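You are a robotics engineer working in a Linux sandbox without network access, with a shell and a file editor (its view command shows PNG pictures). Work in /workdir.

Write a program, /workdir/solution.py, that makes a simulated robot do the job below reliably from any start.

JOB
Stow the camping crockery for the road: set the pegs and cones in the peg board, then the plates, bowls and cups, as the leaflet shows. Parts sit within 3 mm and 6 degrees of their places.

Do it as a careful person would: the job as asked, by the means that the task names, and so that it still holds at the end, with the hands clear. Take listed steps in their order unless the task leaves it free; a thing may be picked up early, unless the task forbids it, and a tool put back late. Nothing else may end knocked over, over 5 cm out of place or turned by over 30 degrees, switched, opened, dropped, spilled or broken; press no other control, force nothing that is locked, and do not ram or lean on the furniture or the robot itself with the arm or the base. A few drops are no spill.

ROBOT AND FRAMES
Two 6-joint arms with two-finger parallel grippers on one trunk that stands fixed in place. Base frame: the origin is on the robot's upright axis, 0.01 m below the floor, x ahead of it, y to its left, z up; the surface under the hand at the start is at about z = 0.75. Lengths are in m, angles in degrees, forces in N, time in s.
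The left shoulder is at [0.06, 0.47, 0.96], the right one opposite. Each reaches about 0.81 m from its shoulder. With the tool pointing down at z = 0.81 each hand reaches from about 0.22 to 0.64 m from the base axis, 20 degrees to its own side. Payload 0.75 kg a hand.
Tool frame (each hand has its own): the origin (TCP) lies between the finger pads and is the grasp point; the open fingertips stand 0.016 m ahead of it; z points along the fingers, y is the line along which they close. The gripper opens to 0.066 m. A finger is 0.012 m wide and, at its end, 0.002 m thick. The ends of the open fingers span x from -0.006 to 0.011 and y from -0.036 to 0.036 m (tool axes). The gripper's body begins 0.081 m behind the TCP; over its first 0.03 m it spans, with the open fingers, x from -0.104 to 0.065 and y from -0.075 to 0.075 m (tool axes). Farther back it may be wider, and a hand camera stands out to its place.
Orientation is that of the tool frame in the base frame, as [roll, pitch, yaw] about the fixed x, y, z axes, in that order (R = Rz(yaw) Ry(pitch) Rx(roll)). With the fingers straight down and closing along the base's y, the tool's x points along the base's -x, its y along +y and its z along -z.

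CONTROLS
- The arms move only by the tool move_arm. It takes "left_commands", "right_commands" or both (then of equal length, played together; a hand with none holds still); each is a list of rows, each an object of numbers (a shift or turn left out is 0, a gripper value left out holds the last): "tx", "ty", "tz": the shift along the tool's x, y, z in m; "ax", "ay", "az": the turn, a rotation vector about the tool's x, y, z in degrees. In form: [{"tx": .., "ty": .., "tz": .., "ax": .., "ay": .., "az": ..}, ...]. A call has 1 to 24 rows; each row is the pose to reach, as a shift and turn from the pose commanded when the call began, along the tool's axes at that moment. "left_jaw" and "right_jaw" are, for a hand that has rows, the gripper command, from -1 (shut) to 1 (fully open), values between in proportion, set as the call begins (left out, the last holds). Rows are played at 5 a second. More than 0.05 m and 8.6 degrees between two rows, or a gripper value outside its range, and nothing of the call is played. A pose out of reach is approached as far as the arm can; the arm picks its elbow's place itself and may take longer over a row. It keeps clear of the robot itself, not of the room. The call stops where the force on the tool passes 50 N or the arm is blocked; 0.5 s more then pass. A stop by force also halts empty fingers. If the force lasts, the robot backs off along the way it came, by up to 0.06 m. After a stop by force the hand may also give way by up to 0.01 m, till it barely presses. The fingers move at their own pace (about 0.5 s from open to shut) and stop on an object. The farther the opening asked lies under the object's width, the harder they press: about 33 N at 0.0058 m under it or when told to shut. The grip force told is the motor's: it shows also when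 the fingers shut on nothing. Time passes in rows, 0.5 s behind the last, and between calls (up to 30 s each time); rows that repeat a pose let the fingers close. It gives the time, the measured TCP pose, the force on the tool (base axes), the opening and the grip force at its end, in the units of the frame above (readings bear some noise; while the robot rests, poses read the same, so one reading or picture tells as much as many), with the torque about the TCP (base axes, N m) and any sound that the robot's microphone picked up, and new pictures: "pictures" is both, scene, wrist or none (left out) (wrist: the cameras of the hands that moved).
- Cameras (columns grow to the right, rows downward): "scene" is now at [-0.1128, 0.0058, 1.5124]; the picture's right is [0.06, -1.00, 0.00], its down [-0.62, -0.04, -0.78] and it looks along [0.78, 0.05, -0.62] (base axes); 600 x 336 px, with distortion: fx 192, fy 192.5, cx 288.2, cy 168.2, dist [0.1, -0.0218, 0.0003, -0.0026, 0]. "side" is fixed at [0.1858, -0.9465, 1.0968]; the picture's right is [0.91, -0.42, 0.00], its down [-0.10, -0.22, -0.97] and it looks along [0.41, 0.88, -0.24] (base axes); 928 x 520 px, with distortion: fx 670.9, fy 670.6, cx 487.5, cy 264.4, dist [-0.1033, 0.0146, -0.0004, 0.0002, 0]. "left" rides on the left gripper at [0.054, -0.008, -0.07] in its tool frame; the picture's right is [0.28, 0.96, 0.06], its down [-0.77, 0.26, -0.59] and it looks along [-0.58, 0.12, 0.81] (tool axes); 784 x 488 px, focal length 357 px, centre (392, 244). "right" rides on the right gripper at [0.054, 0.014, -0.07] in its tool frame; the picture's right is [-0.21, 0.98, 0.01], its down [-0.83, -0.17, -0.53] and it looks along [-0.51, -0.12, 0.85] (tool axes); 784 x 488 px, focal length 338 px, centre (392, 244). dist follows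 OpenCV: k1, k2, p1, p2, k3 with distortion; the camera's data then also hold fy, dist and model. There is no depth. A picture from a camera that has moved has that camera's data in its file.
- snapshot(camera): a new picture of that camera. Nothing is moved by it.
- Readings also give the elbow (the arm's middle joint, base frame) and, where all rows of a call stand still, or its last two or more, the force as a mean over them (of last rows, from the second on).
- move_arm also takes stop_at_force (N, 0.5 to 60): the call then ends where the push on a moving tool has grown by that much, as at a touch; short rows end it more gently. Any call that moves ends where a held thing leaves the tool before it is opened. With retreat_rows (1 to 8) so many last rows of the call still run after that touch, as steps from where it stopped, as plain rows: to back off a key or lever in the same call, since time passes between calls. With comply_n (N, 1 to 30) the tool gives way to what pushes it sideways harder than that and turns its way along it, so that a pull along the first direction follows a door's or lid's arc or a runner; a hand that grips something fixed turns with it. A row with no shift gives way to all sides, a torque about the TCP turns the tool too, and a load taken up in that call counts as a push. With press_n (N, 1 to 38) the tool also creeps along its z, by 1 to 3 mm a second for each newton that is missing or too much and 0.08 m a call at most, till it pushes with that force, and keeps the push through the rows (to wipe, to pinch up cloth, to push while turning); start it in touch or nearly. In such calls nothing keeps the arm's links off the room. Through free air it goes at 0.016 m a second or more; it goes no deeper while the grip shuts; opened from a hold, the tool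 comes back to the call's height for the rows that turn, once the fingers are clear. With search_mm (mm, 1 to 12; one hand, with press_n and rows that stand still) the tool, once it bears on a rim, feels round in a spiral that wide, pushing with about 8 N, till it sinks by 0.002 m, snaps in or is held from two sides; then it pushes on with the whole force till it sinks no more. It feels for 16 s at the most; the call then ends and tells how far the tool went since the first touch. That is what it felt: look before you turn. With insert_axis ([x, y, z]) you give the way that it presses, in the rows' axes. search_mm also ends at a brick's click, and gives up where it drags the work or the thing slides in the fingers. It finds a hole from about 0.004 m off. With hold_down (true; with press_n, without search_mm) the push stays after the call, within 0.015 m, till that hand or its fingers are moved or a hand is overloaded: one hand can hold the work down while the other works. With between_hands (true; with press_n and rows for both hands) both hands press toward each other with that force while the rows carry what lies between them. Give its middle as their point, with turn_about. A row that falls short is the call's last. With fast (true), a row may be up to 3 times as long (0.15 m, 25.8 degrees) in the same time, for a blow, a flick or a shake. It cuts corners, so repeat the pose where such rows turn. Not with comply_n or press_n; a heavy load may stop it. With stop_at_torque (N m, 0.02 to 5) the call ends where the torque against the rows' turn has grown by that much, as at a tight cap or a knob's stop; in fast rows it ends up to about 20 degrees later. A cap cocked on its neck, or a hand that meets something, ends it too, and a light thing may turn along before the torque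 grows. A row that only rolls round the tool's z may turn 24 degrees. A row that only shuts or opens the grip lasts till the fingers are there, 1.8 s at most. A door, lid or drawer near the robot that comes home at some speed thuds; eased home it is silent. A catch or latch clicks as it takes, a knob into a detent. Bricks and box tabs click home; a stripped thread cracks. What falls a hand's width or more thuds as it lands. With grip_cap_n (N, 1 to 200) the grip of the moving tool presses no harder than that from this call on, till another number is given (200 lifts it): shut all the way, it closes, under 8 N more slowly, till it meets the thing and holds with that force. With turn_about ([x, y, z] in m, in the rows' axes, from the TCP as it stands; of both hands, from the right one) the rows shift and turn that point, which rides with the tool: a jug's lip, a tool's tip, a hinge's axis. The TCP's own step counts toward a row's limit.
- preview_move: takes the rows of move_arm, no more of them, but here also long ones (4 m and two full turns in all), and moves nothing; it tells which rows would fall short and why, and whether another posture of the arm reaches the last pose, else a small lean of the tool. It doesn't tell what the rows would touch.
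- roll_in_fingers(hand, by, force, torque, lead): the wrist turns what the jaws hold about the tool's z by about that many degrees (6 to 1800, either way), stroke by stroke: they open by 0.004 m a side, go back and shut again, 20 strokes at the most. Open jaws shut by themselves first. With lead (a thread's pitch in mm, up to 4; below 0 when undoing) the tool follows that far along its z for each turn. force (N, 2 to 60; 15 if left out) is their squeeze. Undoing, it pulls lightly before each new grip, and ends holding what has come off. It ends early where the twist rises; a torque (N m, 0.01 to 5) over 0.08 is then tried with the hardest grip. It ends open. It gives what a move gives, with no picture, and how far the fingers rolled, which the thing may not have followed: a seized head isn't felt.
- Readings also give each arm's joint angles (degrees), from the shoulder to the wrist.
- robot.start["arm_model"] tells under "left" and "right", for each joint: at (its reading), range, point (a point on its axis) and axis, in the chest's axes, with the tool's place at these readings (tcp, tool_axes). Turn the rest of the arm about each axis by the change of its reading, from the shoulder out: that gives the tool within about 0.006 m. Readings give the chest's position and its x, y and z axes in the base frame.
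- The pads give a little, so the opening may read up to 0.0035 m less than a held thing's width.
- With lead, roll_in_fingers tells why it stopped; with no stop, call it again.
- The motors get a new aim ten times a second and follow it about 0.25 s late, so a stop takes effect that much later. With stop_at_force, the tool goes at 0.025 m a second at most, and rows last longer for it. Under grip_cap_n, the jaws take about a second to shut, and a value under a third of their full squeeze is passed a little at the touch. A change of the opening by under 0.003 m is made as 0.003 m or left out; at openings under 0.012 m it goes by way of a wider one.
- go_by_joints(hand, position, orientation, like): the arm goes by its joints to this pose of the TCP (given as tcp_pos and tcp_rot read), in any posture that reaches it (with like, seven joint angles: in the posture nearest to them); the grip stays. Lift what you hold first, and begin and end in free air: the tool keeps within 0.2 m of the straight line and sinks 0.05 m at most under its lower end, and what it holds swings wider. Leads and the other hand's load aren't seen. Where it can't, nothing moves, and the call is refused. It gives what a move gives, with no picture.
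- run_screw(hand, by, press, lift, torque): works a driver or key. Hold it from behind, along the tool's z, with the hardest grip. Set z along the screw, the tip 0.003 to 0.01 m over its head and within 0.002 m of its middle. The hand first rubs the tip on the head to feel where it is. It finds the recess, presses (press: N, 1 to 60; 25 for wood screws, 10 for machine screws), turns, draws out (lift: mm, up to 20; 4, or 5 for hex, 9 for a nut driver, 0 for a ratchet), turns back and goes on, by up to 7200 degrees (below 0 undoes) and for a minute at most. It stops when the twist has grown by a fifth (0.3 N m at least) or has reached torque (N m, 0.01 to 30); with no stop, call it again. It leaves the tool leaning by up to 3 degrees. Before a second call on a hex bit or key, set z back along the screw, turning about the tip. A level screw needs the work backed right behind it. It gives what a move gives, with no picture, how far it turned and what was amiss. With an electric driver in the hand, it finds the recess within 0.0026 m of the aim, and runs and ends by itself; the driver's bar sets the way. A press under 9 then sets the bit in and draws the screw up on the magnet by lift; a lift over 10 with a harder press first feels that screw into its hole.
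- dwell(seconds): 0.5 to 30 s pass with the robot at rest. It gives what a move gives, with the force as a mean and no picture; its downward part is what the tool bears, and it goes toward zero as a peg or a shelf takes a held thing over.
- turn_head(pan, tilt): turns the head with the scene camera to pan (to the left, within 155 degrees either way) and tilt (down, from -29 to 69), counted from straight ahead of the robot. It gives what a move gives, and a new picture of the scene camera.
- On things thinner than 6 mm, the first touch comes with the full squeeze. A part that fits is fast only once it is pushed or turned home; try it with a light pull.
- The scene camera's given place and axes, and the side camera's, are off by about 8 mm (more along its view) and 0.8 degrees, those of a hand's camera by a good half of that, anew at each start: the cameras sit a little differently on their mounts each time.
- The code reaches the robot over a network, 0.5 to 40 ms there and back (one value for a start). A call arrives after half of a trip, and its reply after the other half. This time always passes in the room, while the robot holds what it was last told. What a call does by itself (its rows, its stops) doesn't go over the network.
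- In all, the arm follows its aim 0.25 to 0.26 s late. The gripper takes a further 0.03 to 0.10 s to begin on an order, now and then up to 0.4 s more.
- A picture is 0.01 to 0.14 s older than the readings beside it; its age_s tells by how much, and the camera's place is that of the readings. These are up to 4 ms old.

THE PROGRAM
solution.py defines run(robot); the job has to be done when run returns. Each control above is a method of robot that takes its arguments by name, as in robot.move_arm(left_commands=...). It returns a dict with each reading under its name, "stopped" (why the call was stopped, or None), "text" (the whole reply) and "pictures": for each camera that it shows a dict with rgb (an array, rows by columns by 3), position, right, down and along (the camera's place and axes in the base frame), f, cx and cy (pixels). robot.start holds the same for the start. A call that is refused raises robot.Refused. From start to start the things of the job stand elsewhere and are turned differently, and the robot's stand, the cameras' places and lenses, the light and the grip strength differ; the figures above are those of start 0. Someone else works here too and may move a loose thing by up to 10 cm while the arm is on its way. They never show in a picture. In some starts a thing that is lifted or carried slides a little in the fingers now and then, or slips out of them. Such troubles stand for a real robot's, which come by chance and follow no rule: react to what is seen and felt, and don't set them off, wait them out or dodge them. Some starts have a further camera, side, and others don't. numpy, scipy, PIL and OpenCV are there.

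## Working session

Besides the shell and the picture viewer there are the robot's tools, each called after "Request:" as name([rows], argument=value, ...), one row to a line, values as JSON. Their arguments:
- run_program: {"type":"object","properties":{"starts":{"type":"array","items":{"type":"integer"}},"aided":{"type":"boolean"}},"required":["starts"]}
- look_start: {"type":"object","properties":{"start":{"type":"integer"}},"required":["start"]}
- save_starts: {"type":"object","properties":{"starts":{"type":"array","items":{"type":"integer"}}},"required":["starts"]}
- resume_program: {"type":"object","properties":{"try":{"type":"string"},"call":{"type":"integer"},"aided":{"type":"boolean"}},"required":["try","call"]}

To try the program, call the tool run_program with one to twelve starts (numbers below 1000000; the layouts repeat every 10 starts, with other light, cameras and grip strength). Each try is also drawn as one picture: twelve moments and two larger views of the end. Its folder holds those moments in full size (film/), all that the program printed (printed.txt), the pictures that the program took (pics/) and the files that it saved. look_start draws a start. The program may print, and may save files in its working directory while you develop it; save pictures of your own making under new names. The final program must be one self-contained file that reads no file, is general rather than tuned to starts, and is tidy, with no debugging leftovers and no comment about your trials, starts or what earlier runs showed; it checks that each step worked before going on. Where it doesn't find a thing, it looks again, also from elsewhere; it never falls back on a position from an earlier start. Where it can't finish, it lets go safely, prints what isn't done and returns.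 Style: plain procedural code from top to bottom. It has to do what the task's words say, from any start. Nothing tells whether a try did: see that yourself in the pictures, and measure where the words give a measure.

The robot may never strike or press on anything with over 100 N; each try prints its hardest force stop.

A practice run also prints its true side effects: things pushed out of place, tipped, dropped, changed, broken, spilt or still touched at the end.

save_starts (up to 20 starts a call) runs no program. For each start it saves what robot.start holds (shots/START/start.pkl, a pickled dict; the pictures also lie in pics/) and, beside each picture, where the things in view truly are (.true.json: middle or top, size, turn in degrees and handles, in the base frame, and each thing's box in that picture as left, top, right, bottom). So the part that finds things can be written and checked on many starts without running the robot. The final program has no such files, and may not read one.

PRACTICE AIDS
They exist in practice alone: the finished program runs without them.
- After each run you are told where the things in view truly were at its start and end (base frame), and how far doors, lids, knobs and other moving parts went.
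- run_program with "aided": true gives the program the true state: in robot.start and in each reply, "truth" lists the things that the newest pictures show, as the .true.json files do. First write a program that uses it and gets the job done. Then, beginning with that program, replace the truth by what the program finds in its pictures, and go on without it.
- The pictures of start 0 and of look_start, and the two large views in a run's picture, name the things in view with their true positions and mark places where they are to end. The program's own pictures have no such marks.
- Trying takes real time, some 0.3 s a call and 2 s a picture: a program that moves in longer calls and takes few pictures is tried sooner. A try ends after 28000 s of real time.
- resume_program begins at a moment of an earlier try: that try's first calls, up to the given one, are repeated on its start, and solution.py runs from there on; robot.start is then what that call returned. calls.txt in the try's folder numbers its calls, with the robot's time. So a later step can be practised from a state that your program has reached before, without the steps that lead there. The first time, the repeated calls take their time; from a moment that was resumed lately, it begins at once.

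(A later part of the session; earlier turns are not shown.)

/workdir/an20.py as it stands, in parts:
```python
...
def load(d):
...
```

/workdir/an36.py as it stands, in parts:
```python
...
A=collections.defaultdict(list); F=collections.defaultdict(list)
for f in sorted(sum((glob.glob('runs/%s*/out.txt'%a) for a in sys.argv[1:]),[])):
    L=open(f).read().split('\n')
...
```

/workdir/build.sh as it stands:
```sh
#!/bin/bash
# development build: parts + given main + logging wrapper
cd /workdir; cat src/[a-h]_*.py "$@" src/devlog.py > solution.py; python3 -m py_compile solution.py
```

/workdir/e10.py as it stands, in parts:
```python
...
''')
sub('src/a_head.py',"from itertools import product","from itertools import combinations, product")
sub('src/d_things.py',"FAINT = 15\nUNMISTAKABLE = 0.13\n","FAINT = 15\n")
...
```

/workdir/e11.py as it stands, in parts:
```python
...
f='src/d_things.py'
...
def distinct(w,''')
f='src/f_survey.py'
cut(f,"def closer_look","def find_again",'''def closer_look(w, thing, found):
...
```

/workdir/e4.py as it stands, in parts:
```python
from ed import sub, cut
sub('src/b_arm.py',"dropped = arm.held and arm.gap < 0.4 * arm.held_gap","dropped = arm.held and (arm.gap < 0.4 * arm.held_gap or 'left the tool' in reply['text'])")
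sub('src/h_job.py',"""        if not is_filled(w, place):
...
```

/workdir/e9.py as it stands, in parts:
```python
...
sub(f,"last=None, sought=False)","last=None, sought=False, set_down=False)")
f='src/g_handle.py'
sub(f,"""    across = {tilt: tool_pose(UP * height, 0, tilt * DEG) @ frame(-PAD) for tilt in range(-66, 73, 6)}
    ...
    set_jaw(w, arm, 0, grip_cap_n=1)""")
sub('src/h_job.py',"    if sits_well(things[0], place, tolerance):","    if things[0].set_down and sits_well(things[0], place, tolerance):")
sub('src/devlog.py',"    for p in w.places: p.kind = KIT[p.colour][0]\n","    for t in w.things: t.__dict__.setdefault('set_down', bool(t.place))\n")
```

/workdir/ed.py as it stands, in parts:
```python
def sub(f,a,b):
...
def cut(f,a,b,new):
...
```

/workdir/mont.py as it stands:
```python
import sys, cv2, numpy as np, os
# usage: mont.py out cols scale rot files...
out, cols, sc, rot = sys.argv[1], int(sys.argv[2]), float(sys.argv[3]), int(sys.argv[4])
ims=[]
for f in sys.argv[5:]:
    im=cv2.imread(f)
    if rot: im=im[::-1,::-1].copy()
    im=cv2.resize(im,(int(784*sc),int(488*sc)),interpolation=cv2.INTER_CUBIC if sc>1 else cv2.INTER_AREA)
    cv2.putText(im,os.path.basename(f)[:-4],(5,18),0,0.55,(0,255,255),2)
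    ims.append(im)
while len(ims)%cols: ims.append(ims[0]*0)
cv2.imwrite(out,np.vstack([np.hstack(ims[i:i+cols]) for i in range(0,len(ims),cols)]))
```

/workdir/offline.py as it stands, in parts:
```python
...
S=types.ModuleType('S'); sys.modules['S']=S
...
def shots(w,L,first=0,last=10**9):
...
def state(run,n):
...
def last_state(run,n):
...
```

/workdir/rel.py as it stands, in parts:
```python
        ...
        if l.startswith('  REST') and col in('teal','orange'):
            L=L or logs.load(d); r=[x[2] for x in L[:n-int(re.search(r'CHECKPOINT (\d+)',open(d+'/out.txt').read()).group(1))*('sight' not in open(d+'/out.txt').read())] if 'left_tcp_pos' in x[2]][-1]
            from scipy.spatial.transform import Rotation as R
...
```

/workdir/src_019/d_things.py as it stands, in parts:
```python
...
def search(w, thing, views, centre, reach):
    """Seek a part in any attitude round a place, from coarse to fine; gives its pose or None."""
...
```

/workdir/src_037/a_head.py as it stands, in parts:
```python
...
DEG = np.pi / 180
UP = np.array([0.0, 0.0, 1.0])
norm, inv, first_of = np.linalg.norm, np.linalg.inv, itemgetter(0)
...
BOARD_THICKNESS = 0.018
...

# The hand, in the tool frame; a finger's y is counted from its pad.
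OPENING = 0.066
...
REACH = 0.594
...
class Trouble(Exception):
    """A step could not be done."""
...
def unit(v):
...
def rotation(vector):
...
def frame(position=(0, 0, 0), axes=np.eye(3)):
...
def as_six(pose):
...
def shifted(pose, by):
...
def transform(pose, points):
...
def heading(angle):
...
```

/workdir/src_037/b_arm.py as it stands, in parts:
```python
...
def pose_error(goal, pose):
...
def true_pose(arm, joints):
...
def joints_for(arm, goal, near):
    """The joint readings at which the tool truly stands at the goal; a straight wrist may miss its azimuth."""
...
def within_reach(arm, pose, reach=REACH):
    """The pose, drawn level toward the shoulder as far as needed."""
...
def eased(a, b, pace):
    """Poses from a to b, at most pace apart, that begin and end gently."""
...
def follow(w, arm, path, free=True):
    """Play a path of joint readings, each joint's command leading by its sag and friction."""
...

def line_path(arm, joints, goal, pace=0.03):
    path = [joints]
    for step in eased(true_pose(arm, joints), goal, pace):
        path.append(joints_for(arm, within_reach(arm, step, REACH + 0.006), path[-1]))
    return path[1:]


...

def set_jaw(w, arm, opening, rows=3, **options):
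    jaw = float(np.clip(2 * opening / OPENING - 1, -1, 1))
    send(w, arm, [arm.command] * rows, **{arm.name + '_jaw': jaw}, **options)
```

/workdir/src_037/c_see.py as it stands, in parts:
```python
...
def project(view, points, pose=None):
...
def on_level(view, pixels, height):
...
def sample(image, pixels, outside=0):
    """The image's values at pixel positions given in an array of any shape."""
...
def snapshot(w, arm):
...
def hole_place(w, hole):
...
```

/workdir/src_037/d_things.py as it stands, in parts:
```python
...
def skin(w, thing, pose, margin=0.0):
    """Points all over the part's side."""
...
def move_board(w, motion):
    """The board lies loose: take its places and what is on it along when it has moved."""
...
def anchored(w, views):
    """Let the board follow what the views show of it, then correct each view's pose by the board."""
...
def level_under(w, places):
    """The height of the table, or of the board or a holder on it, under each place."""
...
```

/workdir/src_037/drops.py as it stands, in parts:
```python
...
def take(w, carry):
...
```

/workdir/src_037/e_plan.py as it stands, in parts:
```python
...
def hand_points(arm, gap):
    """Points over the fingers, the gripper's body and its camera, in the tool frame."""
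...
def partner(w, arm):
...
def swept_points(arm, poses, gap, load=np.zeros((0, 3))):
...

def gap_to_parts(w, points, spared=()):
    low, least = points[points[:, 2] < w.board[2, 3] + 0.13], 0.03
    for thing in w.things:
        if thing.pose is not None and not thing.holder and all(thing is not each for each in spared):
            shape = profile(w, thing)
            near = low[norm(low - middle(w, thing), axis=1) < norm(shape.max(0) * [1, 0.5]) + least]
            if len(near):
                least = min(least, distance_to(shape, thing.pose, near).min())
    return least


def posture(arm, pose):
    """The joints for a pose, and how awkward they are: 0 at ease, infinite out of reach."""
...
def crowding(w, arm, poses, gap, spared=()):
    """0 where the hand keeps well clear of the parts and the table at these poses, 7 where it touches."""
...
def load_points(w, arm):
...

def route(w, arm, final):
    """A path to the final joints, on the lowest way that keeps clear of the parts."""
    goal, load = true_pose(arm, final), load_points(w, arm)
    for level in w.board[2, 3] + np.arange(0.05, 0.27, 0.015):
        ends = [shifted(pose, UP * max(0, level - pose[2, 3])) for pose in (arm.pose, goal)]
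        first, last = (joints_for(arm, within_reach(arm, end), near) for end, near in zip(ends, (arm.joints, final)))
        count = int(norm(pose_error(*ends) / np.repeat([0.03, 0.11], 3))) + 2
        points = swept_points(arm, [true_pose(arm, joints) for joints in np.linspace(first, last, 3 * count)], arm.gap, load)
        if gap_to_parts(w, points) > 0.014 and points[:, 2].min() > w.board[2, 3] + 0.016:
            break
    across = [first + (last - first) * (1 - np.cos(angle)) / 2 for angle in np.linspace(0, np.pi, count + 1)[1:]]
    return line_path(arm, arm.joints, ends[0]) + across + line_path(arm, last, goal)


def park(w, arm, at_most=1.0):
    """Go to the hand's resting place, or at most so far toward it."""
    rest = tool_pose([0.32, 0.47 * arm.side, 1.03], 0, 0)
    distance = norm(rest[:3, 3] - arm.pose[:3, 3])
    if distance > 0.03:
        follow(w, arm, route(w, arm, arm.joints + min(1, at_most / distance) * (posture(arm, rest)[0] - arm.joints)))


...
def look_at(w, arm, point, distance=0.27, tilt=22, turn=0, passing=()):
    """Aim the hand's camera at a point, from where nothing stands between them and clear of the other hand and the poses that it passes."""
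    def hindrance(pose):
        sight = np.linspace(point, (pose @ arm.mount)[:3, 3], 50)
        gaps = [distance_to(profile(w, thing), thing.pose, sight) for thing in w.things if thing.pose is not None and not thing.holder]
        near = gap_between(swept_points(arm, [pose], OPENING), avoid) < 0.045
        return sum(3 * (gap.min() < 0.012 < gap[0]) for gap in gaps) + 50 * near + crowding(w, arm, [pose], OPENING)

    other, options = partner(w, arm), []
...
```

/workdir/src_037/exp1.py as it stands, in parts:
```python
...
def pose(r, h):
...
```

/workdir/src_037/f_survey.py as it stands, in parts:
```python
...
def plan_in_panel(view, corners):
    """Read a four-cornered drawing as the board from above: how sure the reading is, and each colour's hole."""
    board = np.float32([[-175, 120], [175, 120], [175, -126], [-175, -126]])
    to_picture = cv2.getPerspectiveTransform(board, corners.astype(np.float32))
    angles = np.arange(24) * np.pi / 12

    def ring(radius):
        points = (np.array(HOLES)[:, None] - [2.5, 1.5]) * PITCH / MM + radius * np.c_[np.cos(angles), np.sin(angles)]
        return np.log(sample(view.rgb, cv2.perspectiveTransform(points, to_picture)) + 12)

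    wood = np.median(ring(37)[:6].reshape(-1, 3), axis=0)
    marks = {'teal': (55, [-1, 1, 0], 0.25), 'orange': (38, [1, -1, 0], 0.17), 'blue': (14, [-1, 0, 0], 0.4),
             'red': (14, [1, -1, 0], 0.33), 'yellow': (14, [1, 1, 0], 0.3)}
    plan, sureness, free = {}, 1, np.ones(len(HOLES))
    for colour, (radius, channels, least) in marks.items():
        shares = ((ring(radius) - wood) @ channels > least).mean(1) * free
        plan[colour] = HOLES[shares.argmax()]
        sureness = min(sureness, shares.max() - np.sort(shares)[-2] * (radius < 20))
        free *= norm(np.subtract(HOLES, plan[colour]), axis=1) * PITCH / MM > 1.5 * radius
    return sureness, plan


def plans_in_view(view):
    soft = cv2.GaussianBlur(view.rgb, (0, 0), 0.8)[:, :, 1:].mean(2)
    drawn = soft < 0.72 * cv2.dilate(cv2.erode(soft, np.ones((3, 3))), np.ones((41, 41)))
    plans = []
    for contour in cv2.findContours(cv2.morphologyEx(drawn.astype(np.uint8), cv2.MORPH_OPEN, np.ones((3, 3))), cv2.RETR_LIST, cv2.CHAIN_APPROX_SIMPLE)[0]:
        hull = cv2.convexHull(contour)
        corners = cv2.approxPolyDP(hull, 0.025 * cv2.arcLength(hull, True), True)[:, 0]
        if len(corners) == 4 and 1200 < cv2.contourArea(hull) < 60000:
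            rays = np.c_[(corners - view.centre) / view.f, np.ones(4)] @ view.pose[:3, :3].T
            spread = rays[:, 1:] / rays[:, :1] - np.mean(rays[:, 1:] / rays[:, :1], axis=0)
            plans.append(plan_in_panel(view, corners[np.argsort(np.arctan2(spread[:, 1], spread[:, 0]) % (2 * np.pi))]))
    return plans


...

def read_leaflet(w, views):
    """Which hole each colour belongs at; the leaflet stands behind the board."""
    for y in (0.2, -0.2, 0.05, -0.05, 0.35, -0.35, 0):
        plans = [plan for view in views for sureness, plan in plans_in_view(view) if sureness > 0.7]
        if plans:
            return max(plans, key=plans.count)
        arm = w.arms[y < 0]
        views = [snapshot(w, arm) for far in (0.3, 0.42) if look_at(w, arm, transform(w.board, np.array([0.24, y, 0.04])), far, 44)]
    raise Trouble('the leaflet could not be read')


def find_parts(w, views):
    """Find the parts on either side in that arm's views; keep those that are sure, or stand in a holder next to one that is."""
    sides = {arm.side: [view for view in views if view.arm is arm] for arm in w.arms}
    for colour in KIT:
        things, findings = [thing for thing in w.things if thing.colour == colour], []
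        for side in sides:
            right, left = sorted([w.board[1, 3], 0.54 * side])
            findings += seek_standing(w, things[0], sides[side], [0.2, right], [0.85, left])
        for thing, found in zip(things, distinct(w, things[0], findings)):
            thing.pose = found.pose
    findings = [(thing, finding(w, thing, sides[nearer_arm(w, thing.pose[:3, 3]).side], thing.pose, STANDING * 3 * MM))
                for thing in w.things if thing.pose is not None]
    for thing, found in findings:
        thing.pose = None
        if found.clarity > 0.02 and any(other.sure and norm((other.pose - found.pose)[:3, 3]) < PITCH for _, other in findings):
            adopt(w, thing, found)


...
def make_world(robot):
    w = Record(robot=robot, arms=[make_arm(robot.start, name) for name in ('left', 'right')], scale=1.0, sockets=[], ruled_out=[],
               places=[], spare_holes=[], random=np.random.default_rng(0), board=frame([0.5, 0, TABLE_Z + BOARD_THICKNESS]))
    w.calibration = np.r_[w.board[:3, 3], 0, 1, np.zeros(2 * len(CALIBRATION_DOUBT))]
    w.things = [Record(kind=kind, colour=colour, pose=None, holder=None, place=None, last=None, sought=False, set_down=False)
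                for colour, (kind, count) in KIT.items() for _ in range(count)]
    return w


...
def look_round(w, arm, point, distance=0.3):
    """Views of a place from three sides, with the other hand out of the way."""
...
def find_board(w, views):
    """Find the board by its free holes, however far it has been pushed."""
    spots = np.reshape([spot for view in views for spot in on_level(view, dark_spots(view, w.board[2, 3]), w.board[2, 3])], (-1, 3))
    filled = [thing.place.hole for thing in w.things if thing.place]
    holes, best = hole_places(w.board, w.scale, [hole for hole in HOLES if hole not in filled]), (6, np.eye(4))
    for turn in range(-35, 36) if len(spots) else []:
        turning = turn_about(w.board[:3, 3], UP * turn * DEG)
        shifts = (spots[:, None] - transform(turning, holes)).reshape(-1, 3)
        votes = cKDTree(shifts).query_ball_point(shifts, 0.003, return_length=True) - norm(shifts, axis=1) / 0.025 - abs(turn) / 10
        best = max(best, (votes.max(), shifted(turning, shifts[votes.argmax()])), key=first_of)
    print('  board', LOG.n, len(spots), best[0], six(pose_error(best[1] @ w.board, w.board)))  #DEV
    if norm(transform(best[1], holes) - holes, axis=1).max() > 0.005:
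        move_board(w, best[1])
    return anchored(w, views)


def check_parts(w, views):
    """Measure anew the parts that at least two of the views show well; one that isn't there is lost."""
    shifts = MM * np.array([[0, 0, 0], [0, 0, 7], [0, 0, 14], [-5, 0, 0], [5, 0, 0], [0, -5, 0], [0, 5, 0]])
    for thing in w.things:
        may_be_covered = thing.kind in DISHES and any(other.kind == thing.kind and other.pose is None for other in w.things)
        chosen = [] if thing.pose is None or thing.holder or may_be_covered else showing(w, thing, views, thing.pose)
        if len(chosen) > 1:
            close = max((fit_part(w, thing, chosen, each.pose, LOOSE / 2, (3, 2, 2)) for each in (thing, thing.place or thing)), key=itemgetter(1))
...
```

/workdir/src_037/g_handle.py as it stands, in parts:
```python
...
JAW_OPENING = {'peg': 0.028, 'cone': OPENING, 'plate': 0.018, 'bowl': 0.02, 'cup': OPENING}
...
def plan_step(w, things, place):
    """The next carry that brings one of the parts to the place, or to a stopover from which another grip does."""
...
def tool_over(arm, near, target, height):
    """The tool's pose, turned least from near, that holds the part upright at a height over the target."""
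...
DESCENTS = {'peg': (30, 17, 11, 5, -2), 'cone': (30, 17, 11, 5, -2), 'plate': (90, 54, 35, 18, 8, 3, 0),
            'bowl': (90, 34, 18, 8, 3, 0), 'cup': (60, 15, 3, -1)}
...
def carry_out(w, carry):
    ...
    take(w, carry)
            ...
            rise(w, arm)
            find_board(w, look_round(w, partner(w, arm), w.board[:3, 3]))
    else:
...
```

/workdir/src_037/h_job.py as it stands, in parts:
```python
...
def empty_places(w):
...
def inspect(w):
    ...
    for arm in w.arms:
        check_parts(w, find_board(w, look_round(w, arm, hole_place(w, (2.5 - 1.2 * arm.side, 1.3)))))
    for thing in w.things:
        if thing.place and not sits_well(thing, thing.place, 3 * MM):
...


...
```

View /workdir/v/a.png

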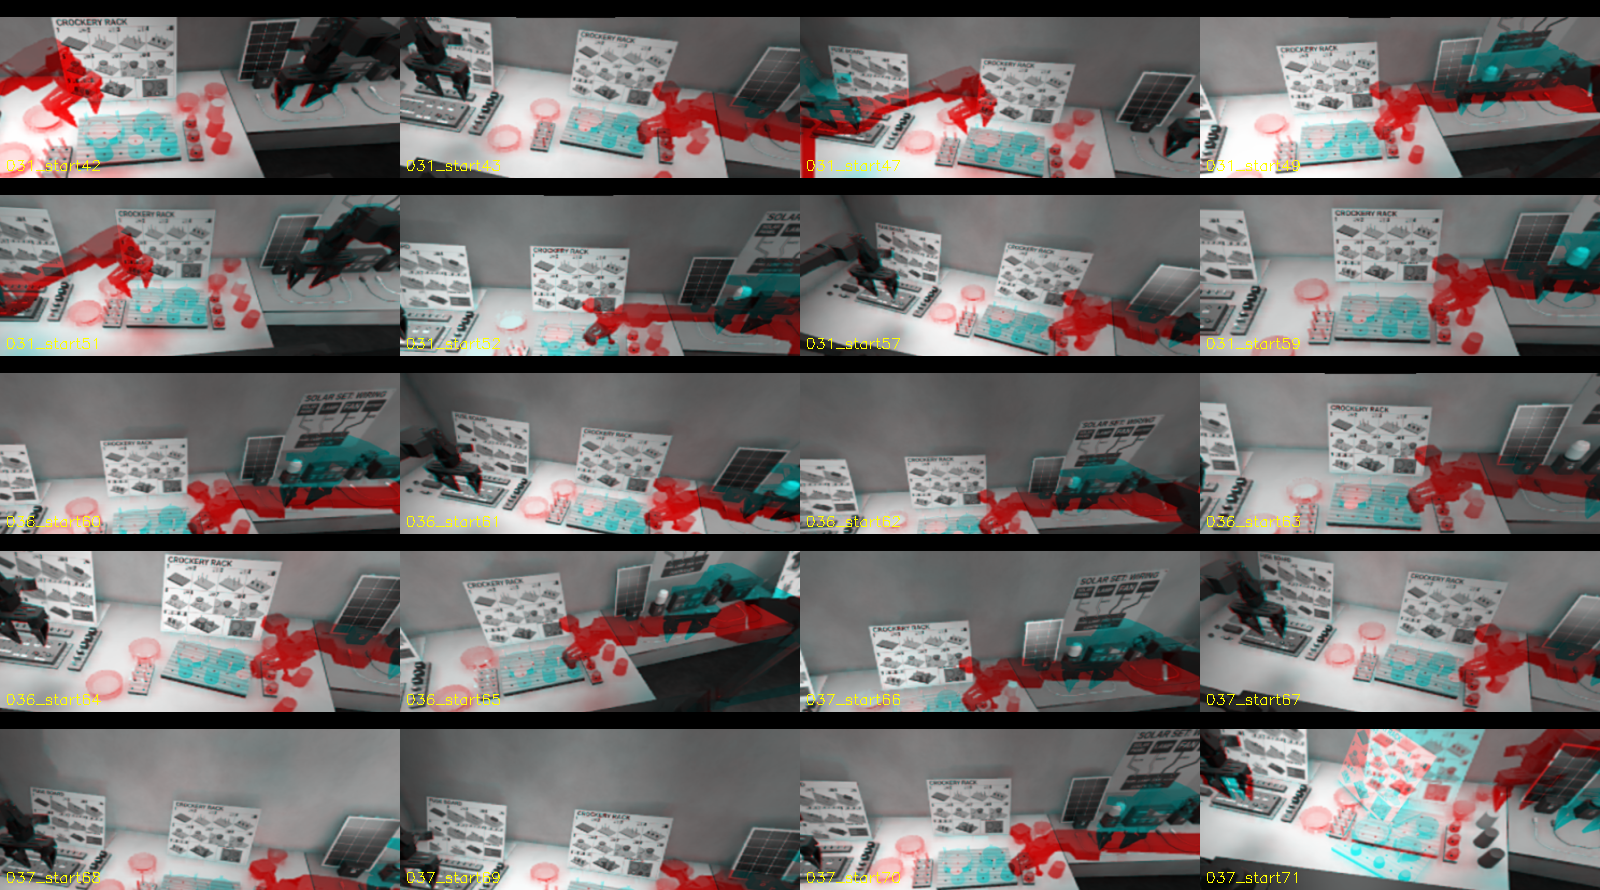

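```bash
cd /workdir && python3 - <<'E'
from ed import sub
sub('src/f_survey.py','''    """Read a four-cornered drawing as the board from above: how sure the reading is, and each colour's hole."""''','''    """Read a four-cornered drawing as the board from above: each colour's hole, or None if that is not sure."""''')
sub('src/f_survey.py','''    return sureness, plan
''','''    return plan if sureness > 0.7 else None
''')
sub('src/f_survey.py','''def plans_in_view(view):
''','''def panels_in_view(view):
    """The drawings of the board from above that the view shows."""
''')
sub('src/f_survey.py','''    plans = []
    for contour''','''    panels = []
    for contour''')
sub('src/f_survey.py','''            plans.append(plan_in_panel(view, corners[np.argsort(np.arctan2(spread[:, 1], spread[:, 0]) % (2 * np.pi))]))
    return plans
''','''            corners = corners[np.argsort(np.arctan2(spread[:, 1], spread[:, 0]) % (2 * np.pi))]
            panels.append(Record(view=view, corners=corners, plan=plan_in_panel(view, corners)))
    return [panel for panel in panels if panel.plan]
''')
E
cat > an39.py <<'E'
from offline import *
import contextlib,io,pickle
D={}
for run in sorted(glob.glob('runs/026_*')+glob.glob('runs/031_*')+glob.glob('runs/033_*')):
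    with contextlib.redirect_stdout(io.StringIO()):
        n=min(int(f.split('_')[-1][:-4]) for f in glob.glob(run+'/state_*.pkl')); w,L=state(run,n)
        V=S.anchored(w,list(shots(w,L,0,n)))
    P=[p for v in V for p in S.panels_in_view(v)]
    X=[]
    for k in range(4):
        A=np.zeros((3,3)); b=np.zeros(3)
        for p in P:
            d=S.unit(p.view.pose[:3,:3]@np.r_[(p.corners[k]-p.view.centre)/p.view.f,1]); M=np.eye(3)-np.outer(d,d); A+=M; b+=M@p.view.pose[:3,3]
        X.append(np.linalg.lstsq(A,b,rcond=None)[0])
    X=np.array(X); u=(X[0]+X[3]-X[1]-X[2])/2; v=(X[0]+X[1]-X[2]-X[3])/2
    print(run[5:],len(P),'scale %.2f'%w.scale,'mid',S.six(X.mean(0)-S.UP*(w.board[2,3]-.018*w.scale)),'size',S.six([S.norm(u),S.norm(v)]),'yaw %.1f lean %.1f'%(np.degrees(np.arctan2(-u[0],u[1])),np.degrees(np.arccos(S.unit(v)[2]))),'board',S.six(w.board[:2,3]))
    D[run]=X
pickle.dump(D,open('panel.pkl','wb'))
E
python3 an39.py
```

```text
026_start30 8 scale 1.02 mid [ 763.3 -164.6   42.9] size [95.4 66.8] yaw -3.4 lean 29.2 board [487.8 -39. ]
026_start33 8 scale 0.93 mid [775.7 -66.3  39.9] size [89.6 62.6] yaw 2.0 lean 29.6 board [555.   35.6]
026_start34 6 scale 0.95 mid [ 760.3 -152.7   45.7] size [101.4  71.2] yaw -1.2 lean 29.6 board [535.4 -31.6]
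026_start35 9 scale 1.05 mid [775.2 -99.5  44.1] size [97.5 68.5] yaw 2.3 lean 29.3 board [522.9   7.8]
026_start36 7 scale 0.95 mid [ 772.8 -172.9   46.6] size [103.3  72.5] yaw -2.5 lean 28.6 board [554.4 -27. ]
026_start38 6 scale 0.97 mid [ 752.5 -164.1   41.1] size [90.6 63. ] yaw -4.8 lean 29.4 board [465.7 -33.7]
026_start39 6 scale 0.96 mid [ 761.  -237.1   43.7] size [96.2 67.8] yaw -7.4 lean 29.0 board [530.5 -78. ]
026_start41 8 scale 1.05 mid [ 730.1 -206.6   46.3] size [102.6  72. ] yaw -5.8 lean 28.6 board [502.6 -54.5]
031_start42 7 scale 1.04 mid [ 761.9 -193.1   46.6] size [103.8  72.4] yaw -5.1 lean 29.2 board [514.1 -42.5]
031_start43 8 scale 0.93 mid [775.5 -66.1  40.1] size [88.1 62.3] yaw 1.7 lean 27.7 board [555.2  35.6]
031_start47 8 scale 1.02 mid [ 758.3 -200.    43. ] size [95.3 66.7] yaw -3.1 lean 28.9 board [517.9 -25.5]
031_start49 8 scale 0.96 mid [ 760.7 -236.7   43.6] size [96. 67.] yaw -6.6 lean 27.7 board [530.3 -77.7]
031_start51 6 scale 1.05 mid [ 729.4 -206.    46.3] size [102.5  71.5] yaw -6.3 lean 28.4 board [502.3 -54.3]
031_start52 7 scale 1.04 mid [ 762.4 -192.2   46.7] size [102.7  72.1] yaw -5.2 lean 27.2 board [514.4 -41.9]
031_start57 6 scale 1.02 mid [ 758.4 -200.2   42.7] size [94.7 66.6] yaw -2.8 lean 28.6 board [518.  -25.7]
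031_start59 7 scale 0.96 mid [ 761.  -237.3   43.2] size [96.6 67.8] yaw -7.0 lean 28.2 board [530.3 -78.2]
033_start11 8 scale 1.05 mid [ 730.2 -206.4   46.2] size [102.1  72. ] yaw -5.3 lean 27.3 board [502.7 -54.4]
033_start12 8 scale 1.04 mid [ 762.3 -192.4   46.5] size [103.2  72.4] yaw -5.2 lean 28.8 board [514.3 -42.2]
033_start17 7 scale 1.02 mid [ 758.7 -200.2   43. ] size [95.3 66.9] yaw -2.9 lean 28.9 board [518.1 -25.7]
033_start19 7 scale 0.96 mid [ 760.8 -236.7   43.7] size [96.8 67.9] yaw -7.1 lean 29.6 board [530.2 -78. ]
033_start31 8 scale 1.05 mid [ 729.3 -206.1   46.6] size [102.6  71.7] yaw -6.3 lean 28.7 board [502.4 -54.5]
033_start32 7 scale 1.04 mid [ 762.5 -192.7   46.4] size [102.8  72. ] yaw -4.3 lean 30.7 board [514.3 -42.5]
```

```bash
cd /workdir && cat > an40.py <<'E'
from offline import *
import contextlib,io,pickle
D=pickle.load(open('panel.pkl','rb')); out=[]
for run in ['runs/031_start43','runs/031_start51','runs/026_start38','runs/026_start36']:
    X=D[run]; u=(X[0]+X[3]-X[1]-X[2])/2; W=S.norm(u); u=S.unit(u*[1,1,0]); back=np.cross(u,S.UP); v=S.UP*np.cos(29*S.DEG)+back*np.sin(29*S.DEG)
    w,L=last_state(run,9999)
    a,b=np.meshgrid(np.arange(3.8,-1.2,-1/140),np.arange(3.3,-.9,-1/140)); pts=X.mean(0)+W*(a[...,None]*u+b[...,None]*v)
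    best=[]
    for view in shots(w,L,35,640):
        cover=S.sample(view.clear,S.project(view,pts[::20,::20])).mean(); best.append((cover,view)); best=sorted(best,key=lambda x:-x[0])[:7]
    ims=[np.where(S.sample(vw.clear,S.project(vw,pts))[...,None]>.9,S.sample(vw.rgb,S.project(vw,pts)),np.nan) for c,vw in best]
    im=np.nan_to_num(np.nanmedian(ims,0)).astype(np.uint8)[:,:,::-1].copy()
    for t in np.arange(-1,3.9,.5):
        x=int((3.8-t)*140); y=int((3.3-t)*140); cv2.line(im,(x,0),(x,999),(255,0,0),1); cv2.line(im,(0,y),(999,y),(255,0,0),1); cv2.putText(im,'%.1f'%t,(x+2,12),0,.4,(0,255,255)); cv2.putText(im,'%.1f'%t,(2,y-2),0,.4,(0,255,255))
    out.append(im)
cv2.imwrite('v/a.png',np.vstack([np.hstack(out[:2]),np.hstack(out[2:])]))
E
python3 an40.py 2>&1 | tail -3; python3 mont.py v/b.png 2 0.8 1 runs/037_start71/pics/554_right.png runs/037_start71/pics/557_right.png
```

```text
/workdir/an40.py:12: RuntimeWarning: All-NaN slice encountered
  im=np.nan_to_num(np.nanmedian(ims,0)).astype(np.uint8)[:,:,::-1].copy()
```

View /workdir/v/a.png

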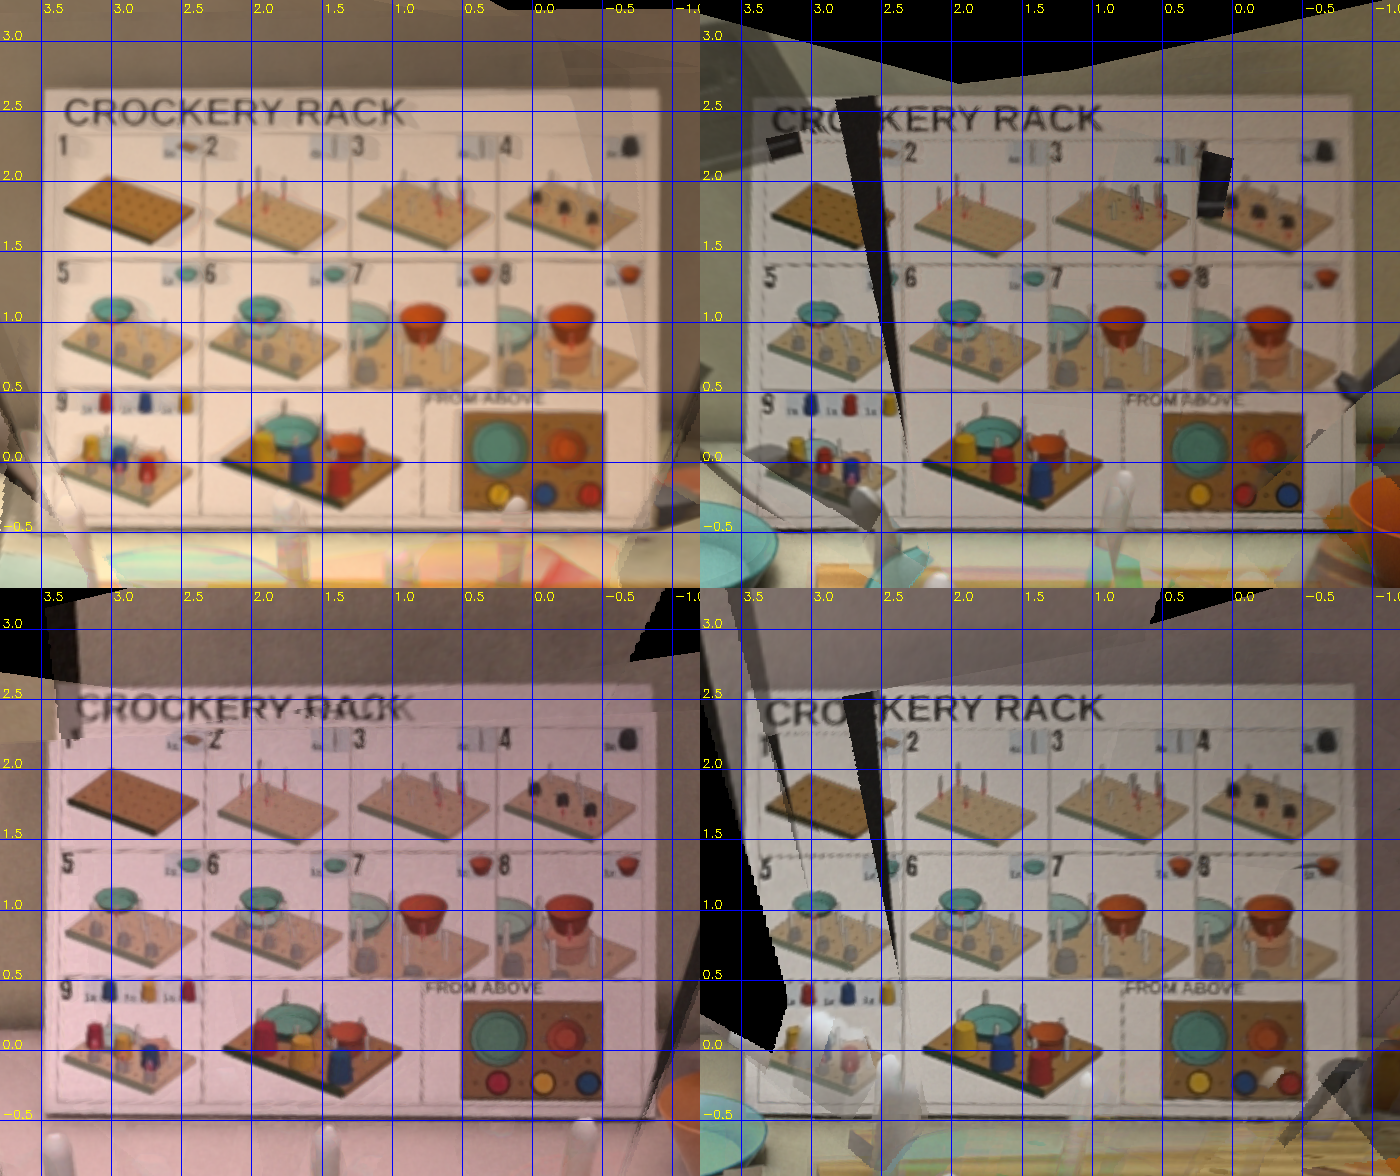

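View /workdir/start0/pics/000_side.png

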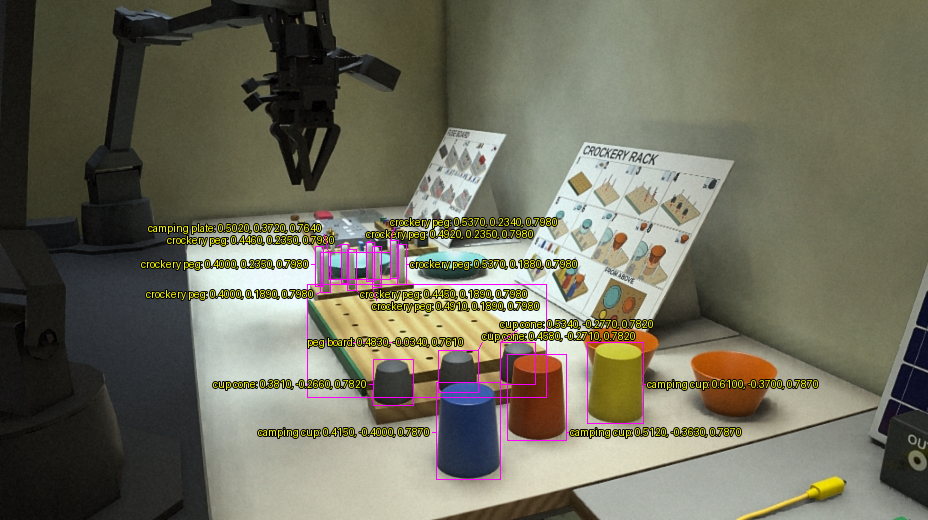

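```bash
cd /workdir && python3 - <<'E'
from ed import sub,cut
cut('src/f_survey.py','def read_leaflet(w, views):','def find_parts','''def locate_leaflet(w, panels):
    """Fit the place and size of the leaning sheet to the corners of its drawing."""
    def apply(x):
        axes = rotation(UP * x[2]) @ rotation([0, LEAFLET_LEAN, 0])
        w.leaflet, w.leaflet_box = frame([x[0], x[1], w.board[2, 3] - BOARD_THICKNESS * w.scale], axes), LEAFLET_BOX * x[3]

    def misfit(x):
        apply(x)
        return np.ravel([project(panel.view, transform(w.leaflet, PANEL_CORNERS * x[3])) - panel.corners for panel in panels])

    guess = on_level(panels[0].view, panels[0].corners, w.board[2, 3] + 0.025).mean(0) - 0.1 * PANEL_CORNERS.mean(0)
    apply(least_squares(misfit, [guess[0], guess[1], 0, 0.1], loss='soft_l1', x_scale='jac').x)
    print('leaflet', len(panels), six(as_six(w.leaflet)), six(w.leaflet_box[1]))  #DEV


def read_leaflet(w, views):
    """Which hole each colour belongs at; the leaflet stands behind the board."""
    for y in (-0.05, -0.2, 0.05, 0.2, -0.35, 0.35, 0):
        panels = [panel for view in views for panel in panels_in_view(view)]
        if panels:
            plans = [panel.plan for panel in panels]
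            plan = max(plans, key=plans.count)
            locate_leaflet(w, [panel for panel in panels if panel.plan == plan])
            return plan
        arm = w.arms[y < 0]
        views = [snapshot(w, arm) for far in (0.3, 0.42) if look_at(w, arm, transform(w.board, np.array([0.24, y, 0.04])), far, 44)]
    raise Trouble('the leaflet could not be read')


''')
sub('src/f_survey.py','''    w.calibration = np.r_[w.board''','''    w.leaflet = w.leaflet_box = None
    w.calibration = np.r_[w.board''')
sub('src/a_head.py','''# The hand, in the tool frame''','''# The leaflet with its props, from the middle of its foot, in widths of its drawing of the board from above.
LEAFLET_LEAN = 29 * DEG
LEAFLET_BOX = np.array([[0, -2.17, 0], [1.7, 2.17, 3.14]])
PANEL_CORNERS = np.array([[0, -0.79, 0.865], [0, -1.79, 0.865], [0, -1.79, 0.165], [0, -0.79, 0.165]])

# The hand, in the tool frame''')
sub('src/e_plan.py','''def gap_to_parts(w, points, spared=()):
    low, least = points[points[:, 2] < w.board[2, 3] + 0.13], 0.03
''','''def gap_to_leaflet(w, points):
    if w.leaflet is None:
        return np.inf
    local = transform(inv(w.leaflet), points)
    return np.maximum(w.leaflet_box[0] - local, local - w.leaflet_box[1]).max(1).min()


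def gap_to_parts(w, points, spared=()):
    low, least = points[points[:, 2] < w.board[2, 3] + 0.13], min(0.03, gap_to_leaflet(w, points))
''')
cut('src/e_plan.py','def route(w, arm, final):','def park','''def way_up(w, pose, level, points):
    """Poses from this one up to a level; from beside the leaflet they take the tool's points round its edge to its front."""
    rise = UP * max(0, level - pose[2, 3])
    if gap_to_leaflet(w, transform(pose, points)) > 0.25:
        return [shifted(pose, rise)]
    back, along = w.leaflet[:3, :2].T
    depths, sideways, _ = transform(inv(w.leaflet) @ pose, points).T
    behind = sideways[depths > 0.008]
    aside = along * np.sign(behind.sum()) * np.clip(w.leaflet_box[1, 1] + 0.02 - np.abs(behind).min(initial=1), 0, 0.1)
    ahead = -unit(back * [1, 1, 0]) * max(0, depths.max() + rise @ back + 0.025) / np.cos(LEAFLET_LEAN)
    return [shifted(pose, by) for by in np.cumsum([step for step in (aside, rise, ahead) if step.any() or step is rise], axis=0)]


def route(w, arm, final):
    """A path to the final joints, on the lowest way that keeps clear of the parts and the leaflet."""
    goal, load = true_pose(arm, final), load_points(w, arm)
    for level in w.board[2, 3] + np.arange(0.05, 0.27, 0.015):
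        out, back = (way_up(w, pose, level, np.r_[hand_points(arm, arm.gap), load]) for pose in (arm.pose, goal))
        first, last = (joints_for(arm, within_reach(arm, way[-1]), near) for way, near in ((out, arm.joints), (back, final)))
        count = int(norm(pose_error(out[-1], back[-1]) / np.repeat([0.03, 0.11], 3))) + 2
        points = swept_points(arm, [true_pose(arm, joints) for joints in np.linspace(first, last, 3 * count)], arm.gap, load)
        if gap_to_parts(w, points) > 0.014 and points[:, 2].min() > w.board[2, 3] + 0.016:
            break
    across = [first + (last - first) * (1 - np.cos(angle)) / 2 for angle in np.linspace(0, np.pi, count + 1)[1:]]
    return line_path(arm, arm.joints, out) + across + line_path(arm, last, back[-2::-1] + [goal])


''')
cut('src/b_arm.py','def line_path','def set_jaw','''def line_path(arm, joints, goals, pace=0.03):
    path = [joints]
    for goal in goals:
        for step in eased(true_pose(arm, path[-1]), goal, pace):
            path.append(joints_for(arm, within_reach(arm, step, REACH + 0.006), path[-1]))
    return path[1:]


def move(w, arm, *goals, pace=0.03, **options):
    """Take the tool in straight lines through the goals."""
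    follow(w, arm, line_path(arm, arm.joints, goals, pace), **options)


''')
sub('src/e_plan.py','''        return sum(3 * (gap.min() < 0.012 < gap[0]) for gap in gaps) + 50 * near + crowding(w, arm, [pose], OPENING)
''','''        blocked = sum(gap.min() < 0.012 < gap[0] for gap in gaps) + (gap_to_leaflet(w, sight[8:]) < 0.012)
        return 3 * blocked + 50 * near + crowding(w, arm, [pose], OPENING)
''')
# the board
sub('src/f_survey.py','''    """Find the board by its free holes, however far it has been pushed."""''','''    """Find the board by its free holes, however far it has been pushed, and anchor the views; tells whether they show it."""''')
sub('src/f_survey.py','''        move_board(w, best[1])
    return anchored(w, views)
''','''        move_board(w, best[1])
    anchored(w, views)
    return best[0] > 6


def seek_board(w, arm):
    """Look for the board where it was, then round about."""
    for step in ([0, 0, 0], [-0.1, 0, 0], [-0.05, 0.1, 0], [-0.05, -0.1, 0]):
        if find_board(w, look_round(w, arm, w.board[:3, 3] + step)):
            return
''')
sub('src/g_handle.py','find_board(w, look_round(w, partner(w, arm), w.board[:3, 3]))','seek_board(w, partner(w, arm))')
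sub('src/h_job.py','''        check_parts(w, find_board(w, look_round(w, arm, hole_place(w, (2.5 - 1.2 * arm.side, 1.3)))))
''','''        views = look_round(w, arm, hole_place(w, (2.5 - 1.2 * arm.side, 1.3)))
        find_board(w, views)
        check_parts(w, views)
''')
E
grep -n "line_path\|find_board" src/[a-h]*.py | cut -c1-120; python3 final.py; python3 unused.py; cat dry.py | head -50
```

```text
src/b_arm.py:185:def line_path(arm, joints, goals, pace=0.03):
src/b_arm.py:195:    follow(w, arm, line_path(arm, arm.joints, goals, pace), **options)
src/e_plan.py:130:    return line_path(arm, arm.joints, out) + across + line_path(arm, last, back[-2::-1] + [goal])
src/f_survey.py:147:def find_board(w, views):
src/f_survey.py:167:        if find_board(w, look_round(w, arm, w.board[:3, 3] + step)):
src/h_job.py:83:        find_board(w, views)
unused top ['run']
attrs never read {None}
longest line 155
# plan a whole job on surveyed layouts without the robot
from offline import *
import io, contextlib, time
def layout(run):
    f='v/lay_%s.pkl'%os.path.basename(run)
    if os.path.exists(f): return pickle.load(open(f,'rb'))
    with contextlib.redirect_stdout(io.StringIO()):
        w,L,V=surveyed(run); w.holders=[]
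        w.things=[S.Record(kind=k,colour=c,pose=None,holder=None,place=None) for k,c,n in S.KIT for _ in range(n)]
        for arm in w.arms: S.find_parts(w,arm,S.anchored(w,V[arm.name][:8])); arm.sightings=[]
    pickle.dump(w,open(f,'wb')); return w
def dry(w):
    plan={'teal':(1,2),'orange':(4,2),'blue':(5,0),'red':(3,0),'yellow':(1,0)}
    o=[]; t=time.time(); w.spare_holes=[S.Record(pose=S.frame(S.hole_place(w,(c,0)))) for c in (2,3,1,4)]
    for place in S.places_in_order(w,plan):
        for _ in range(3):
            try: c=S.plan_step(w,[t for t in w.things if t.colour==place.colour and not t.place],place)
            except S.Trouble: o.append('FAIL%s%s'%(place.colour,place.hole)); th=[t for t in w.things if t.colour==place.colour and not t.place][0]; th.pose=place.pose; th.place=place; break
            j=S.posture(c.arm,c.put)[0]; e=S.pose_error(S.true_pose(c.arm,j),c.put)
            assert abs(e[:3]).max()<.015 and abs(e[3:]).max()<.05,e
            c.thing.pose=c.place.pose; o.append('%s%s%s:%.1f/%d'%(place.colour[0],'%d%d'%place.hole if c.place is place else '..',c.arm.name[0].upper(),c.cost,np.degrees(np.arccos(-c.take[2,2]))+.5))
            if c.place is place: c.thing.place=place; break
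    print(*o,'%.0fs'%(time.time()-t))
if __name__=='__main__':
    for run in sys.argv[1:]: dry(layout(run))
```

```bash
cd /workdir && cat > an41.py <<'E'
from offline import *
import contextlib,io,re,copy
rng=np.random.default_rng(int(sys.argv[1])); R=[]
def dense(arm,path): return [S.true_pose(arm,j) for a,b in zip(path,path[1:]) for j in (a,(a+b)/2)]
def sim(w,t,place,true):
    try: c=S.plan_step(w,[t],place)
    except S.Trouble: return None
    arm=c.arm
    def at(p): arm.joints=S.joints_for(arm,S.within_reach(arm,p),arm.joints); arm.pose=S.true_pose(arm,arm.joints)
    def go(goal):
        p=[arm.joints]+S.route(w,arm,S.joints_for(arm,goal,S.posture(arm,goal)[0])); pts=S.swept_points(arm,dense(arm,p),arm.gap,S.load_points(w,arm)); arm.joints=p[-1]; arm.pose=S.true_pose(arm,p[-1])
        return S.gap_to_leaflet(true,pts),S.gap_to_parts(w,pts,[t]),np.abs(np.diff(p,axis=0)).max()
    arm.joints=S.posture(arm,c.put)[0]; at(S.shifted(c.put,[-.1,0,.15])); arm.gap=S.JAW_OPENING[t.kind]
    a=go(c.take@S.BACK_OFF); g=S.gap_to_leaflet(true,S.swept_points(arm,[c.take],arm.gap))
    arm.held=t; t.holder=arm; arm.grip=S.inv(c.held)@t.pose; arm.gap=.003 if t.kind!='cup' else .055
    at(S.shifted(c.take,.025*S.UP))
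    b=go(S.within_reach(arm,S.tool_over(arm,c.put,place.pose,S.MM*S.DESCENTS[t.kind][0]),S.REACH-S.MM))
    return c.cost,min(a[0],g)*1000,b[0]*1000,min(a[1],b[1])*1000,np.degrees(max(a[2],b[2]))
for run in sys.argv[2:]:
    run='runs/'+run; T=open(run+'/out.txt').read()
    with contextlib.redirect_stdout(io.StringIO()):
        n=min(int(f.split('_')[-1][:-4]) for f in glob.glob(run+'/state_*.pkl')); w0,L=state(run,n); w0.leaflet=None
        V=S.anchored(w0,list(shots(w0,L,0,n))); P=[p for v in V for p in S.panels_in_view(v)]; one=[]
        for p in P: S.locate_leaflet(w0,[p]); one.append(S.transform(w0.leaflet,w0.leaflet_box*[0,1,0]))
        S.read_leaflet(w0,V); ends=S.transform(w0.leaflet,w0.leaflet_box*[0,1,0])
    print(run[5:],'foot',S.six(ends[0,:2]),S.six(ends[1,:2]),'single view off by up to',S.six(S.norm(one-ends,axis=2).max(0)))
    for colour in ('teal','orange'):
        w1,L=state(run,int(re.search(r'CHECKPOINT (\d+) '+colour,T)[1])); w1.leaflet,w1.leaflet_box=w0.leaflet,w0.leaflet_box
        for a in w1.arms: a.sightings=[]
        for k in range(13):
            w=copy.deepcopy(w1); t=min((t for t in w.things if t.colour==colour),key=lambda t:S.gap_to_leaflet(w,t.pose[None,:3,3])); p0=t.pose
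            for _ in range(99 if k else 0):
                t.pose=S.shifted(p0,S.heading(rng.uniform(0,6.28))*rng.uniform(.05,.1)); sk=S.skin(w,t,t.pose)
                if S.gap_to_parts(w,sk,[t])>-.004 and (S.level_under(w,sk)<w.board[2,3]-.01).all(): break
            w2=copy.deepcopy(w); w2.leaflet=None; t2=w2.things[[x is t for x in w.things].index(True)]; xy=S.six(t.pose[:2,3])
            r=sim(w,t,S.empty_places(w)[0],w0); o=sim(w2,t2,S.empty_places(w2)[0],w0); R.append((r,o))
            if r is None or min(r[1:3])<4 or r[3]<0 or r[4]>30: print('   ',colour,k,xy,'new',r and np.round(r,1),'old',o and np.round(o,1))
print(len(R),'touch old',sum(o is not None and min(o[1:3])<0 for r,o in R),'new',sum(r is not None and min(r[1:3])<0 for r,o in R),'no grip old',sum(o is None for r,o in R),'new',sum(r is None for r,o in R))
E
export OMP_NUM_THREADS=1 OPENBLAS_NUM_THREADS=1; python3 an41.py 0 026_start30 031_start51 031_start42 031_start43 026_start34 > v/o1.txt 2>&1 & python3 an41.py 1 026_start35 026_start36 031_start47 026_start38 031_start49 > v/o2.txt 2>&1; wait; cat v/o1.txt v/o2.txt | cut -c1-150
```

```text
026_start30 foot [ 735.  -247.1] [757.3 165.9] single view off by up to [3.3 9.6]
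031_start51 foot [ 692.9 -292. ] [749.3 148.4] single view off by up to [ 2.3 11.8]
031_start42 foot [ 726.4 -281. ] [774.4 166.6] single view off by up to [ 2.5 14.6]
031_start43 foot [ 756.1 -144.6] [745.  239.5] single view off by up to [ 3.1 20. ]
026_start34 foot [ 731.9 -241.1] [746.6 199.5] single view off by up to [ 2.5 12. ]
130 touch old 0 new 0 no grip old 0 new 0
026_start35 foot [ 754.8 -186.5] [735.1 237. ] single view off by up to [ 4.4 10.2]
026_start36 foot [ 741.3 -262. ] [770.2 185.9] single view off by up to [ 2.1 15.4]
031_start47 foot [ 729.9 -282.3] [753.5 130.5] single view off by up to [ 2.3 15.5]
026_start38 foot [ 722.7 -241.3] [760.4 150.1] single view off by up to [ 4.9 16.9]
031_start49 foot [ 727.1 -317.8] [777.3  96.8] single view off by up to [ 3.7 30.7]
130 touch old 0 new 0 no grip old 0 new 0
```

```bash
cd /workdir && ./build.sh
```

```text
(no output)
```

Request:
run_program(starts=[71,61])

```text
start 71: the program ran to its end; ended at 1071 s after 734 calls; force stops 0; side effects: none; picture: runs/038_start71/film.png
truly, at the start (base frame, m): 
truly, at the end (base frame, m): peg board middle [0.509, -0.052, 0.757], turned -97.0 degrees; crockery peg middle [0.602, -0.035, 0.794], turned -108.0 degrees; crockery peg middle [0.486, -0.02, 0.794], turned -109.0 degrees; crockery peg middle [0.616, 0.08, 0.794], turned -102.0 degrees; crockery peg middle [0.587, -0.15, 0.794], turned -136.0 degrees; crockery peg middle [0.537, -0.085, 0.794], turned -112.0 degrees; crockery peg middle [0.523, -0.2, 0.794], turned -139.0 degrees; crockery peg middle [0.501, 0.095, 0.794], turned -112.0 degrees; crockery peg middle [0.472, -0.136, 0.794], turned -123.0 degrees; cup cone middle [0.408, -0.185, 0.778],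 turned -87.0 degrees; camping cup middle [0.437, 0.043, 0.803], turned -44.0 degrees; cup cone middle [0.422, -0.071, 0.778], turned -73.0 degrees; camping cup middle [0.423, -0.07, 0.803], turned -50.0 degrees; cup cone middle [0.437, 0.044, 0.778], turned -62.0 degrees; camping cup middle [0.409, -0.186, 0.803], turned -59.0 degrees; camping plate middle [0.552, 0.03, 0.779], turned -166.0 degrees
Everything is stowed.
real time 889 cpu 90

start 61: the program ran to its end; ended at 1091 s after 782 calls; force stops 0; side effects: none; picture: runs/038_start61/film.png
truly, at the start (base frame, m): 
truly, at the end (base frame, m): peg board middle [0.506, -0.058, 0.757], turned -97.0 degrees; crockery peg middle [0.599, -0.04, 0.794], turned -109.0 degrees; crockery peg middle [0.612, 0.075, 0.794], turned -94.0 degrees; crockery peg middle [0.484, -0.027, 0.794], turned -116.0 degrees; crockery peg middle [0.585, -0.155, 0.794], turned -135.0 degrees; crockery peg middle [0.534, -0.091, 0.794], turned -112.0 degrees; crockery peg middle [0.52, -0.205, 0.794], turned -138.0 degrees; crockery peg middle [0.497, 0.089, 0.794], turned -112.0 degrees; crockery peg middle [0.47, -0.141, 0.794], turned -122.0 degrees; cup cone middle [0.42, -0.077, 0.778], turned -79.0 degrees; camping cup middle [0.433, 0.038, 0.803], turned -44.0 degrees; cup cone middle [0.406, -0.192, 0.778], turned -82.0 degrees; camping cup middle [0.42, -0.078, 0.803], turned -51.0 degrees; cup cone middle [0.433, 0.038, 0.778], turned -62.0 degrees; camping cup middle [0.407, -0.191, 0.803], turned -60.0 degrees; camping plate middle [0.548, 0.024, 0.779], turned -165.0 degrees
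Everything is stowed.
real time 909 cpu 89
```

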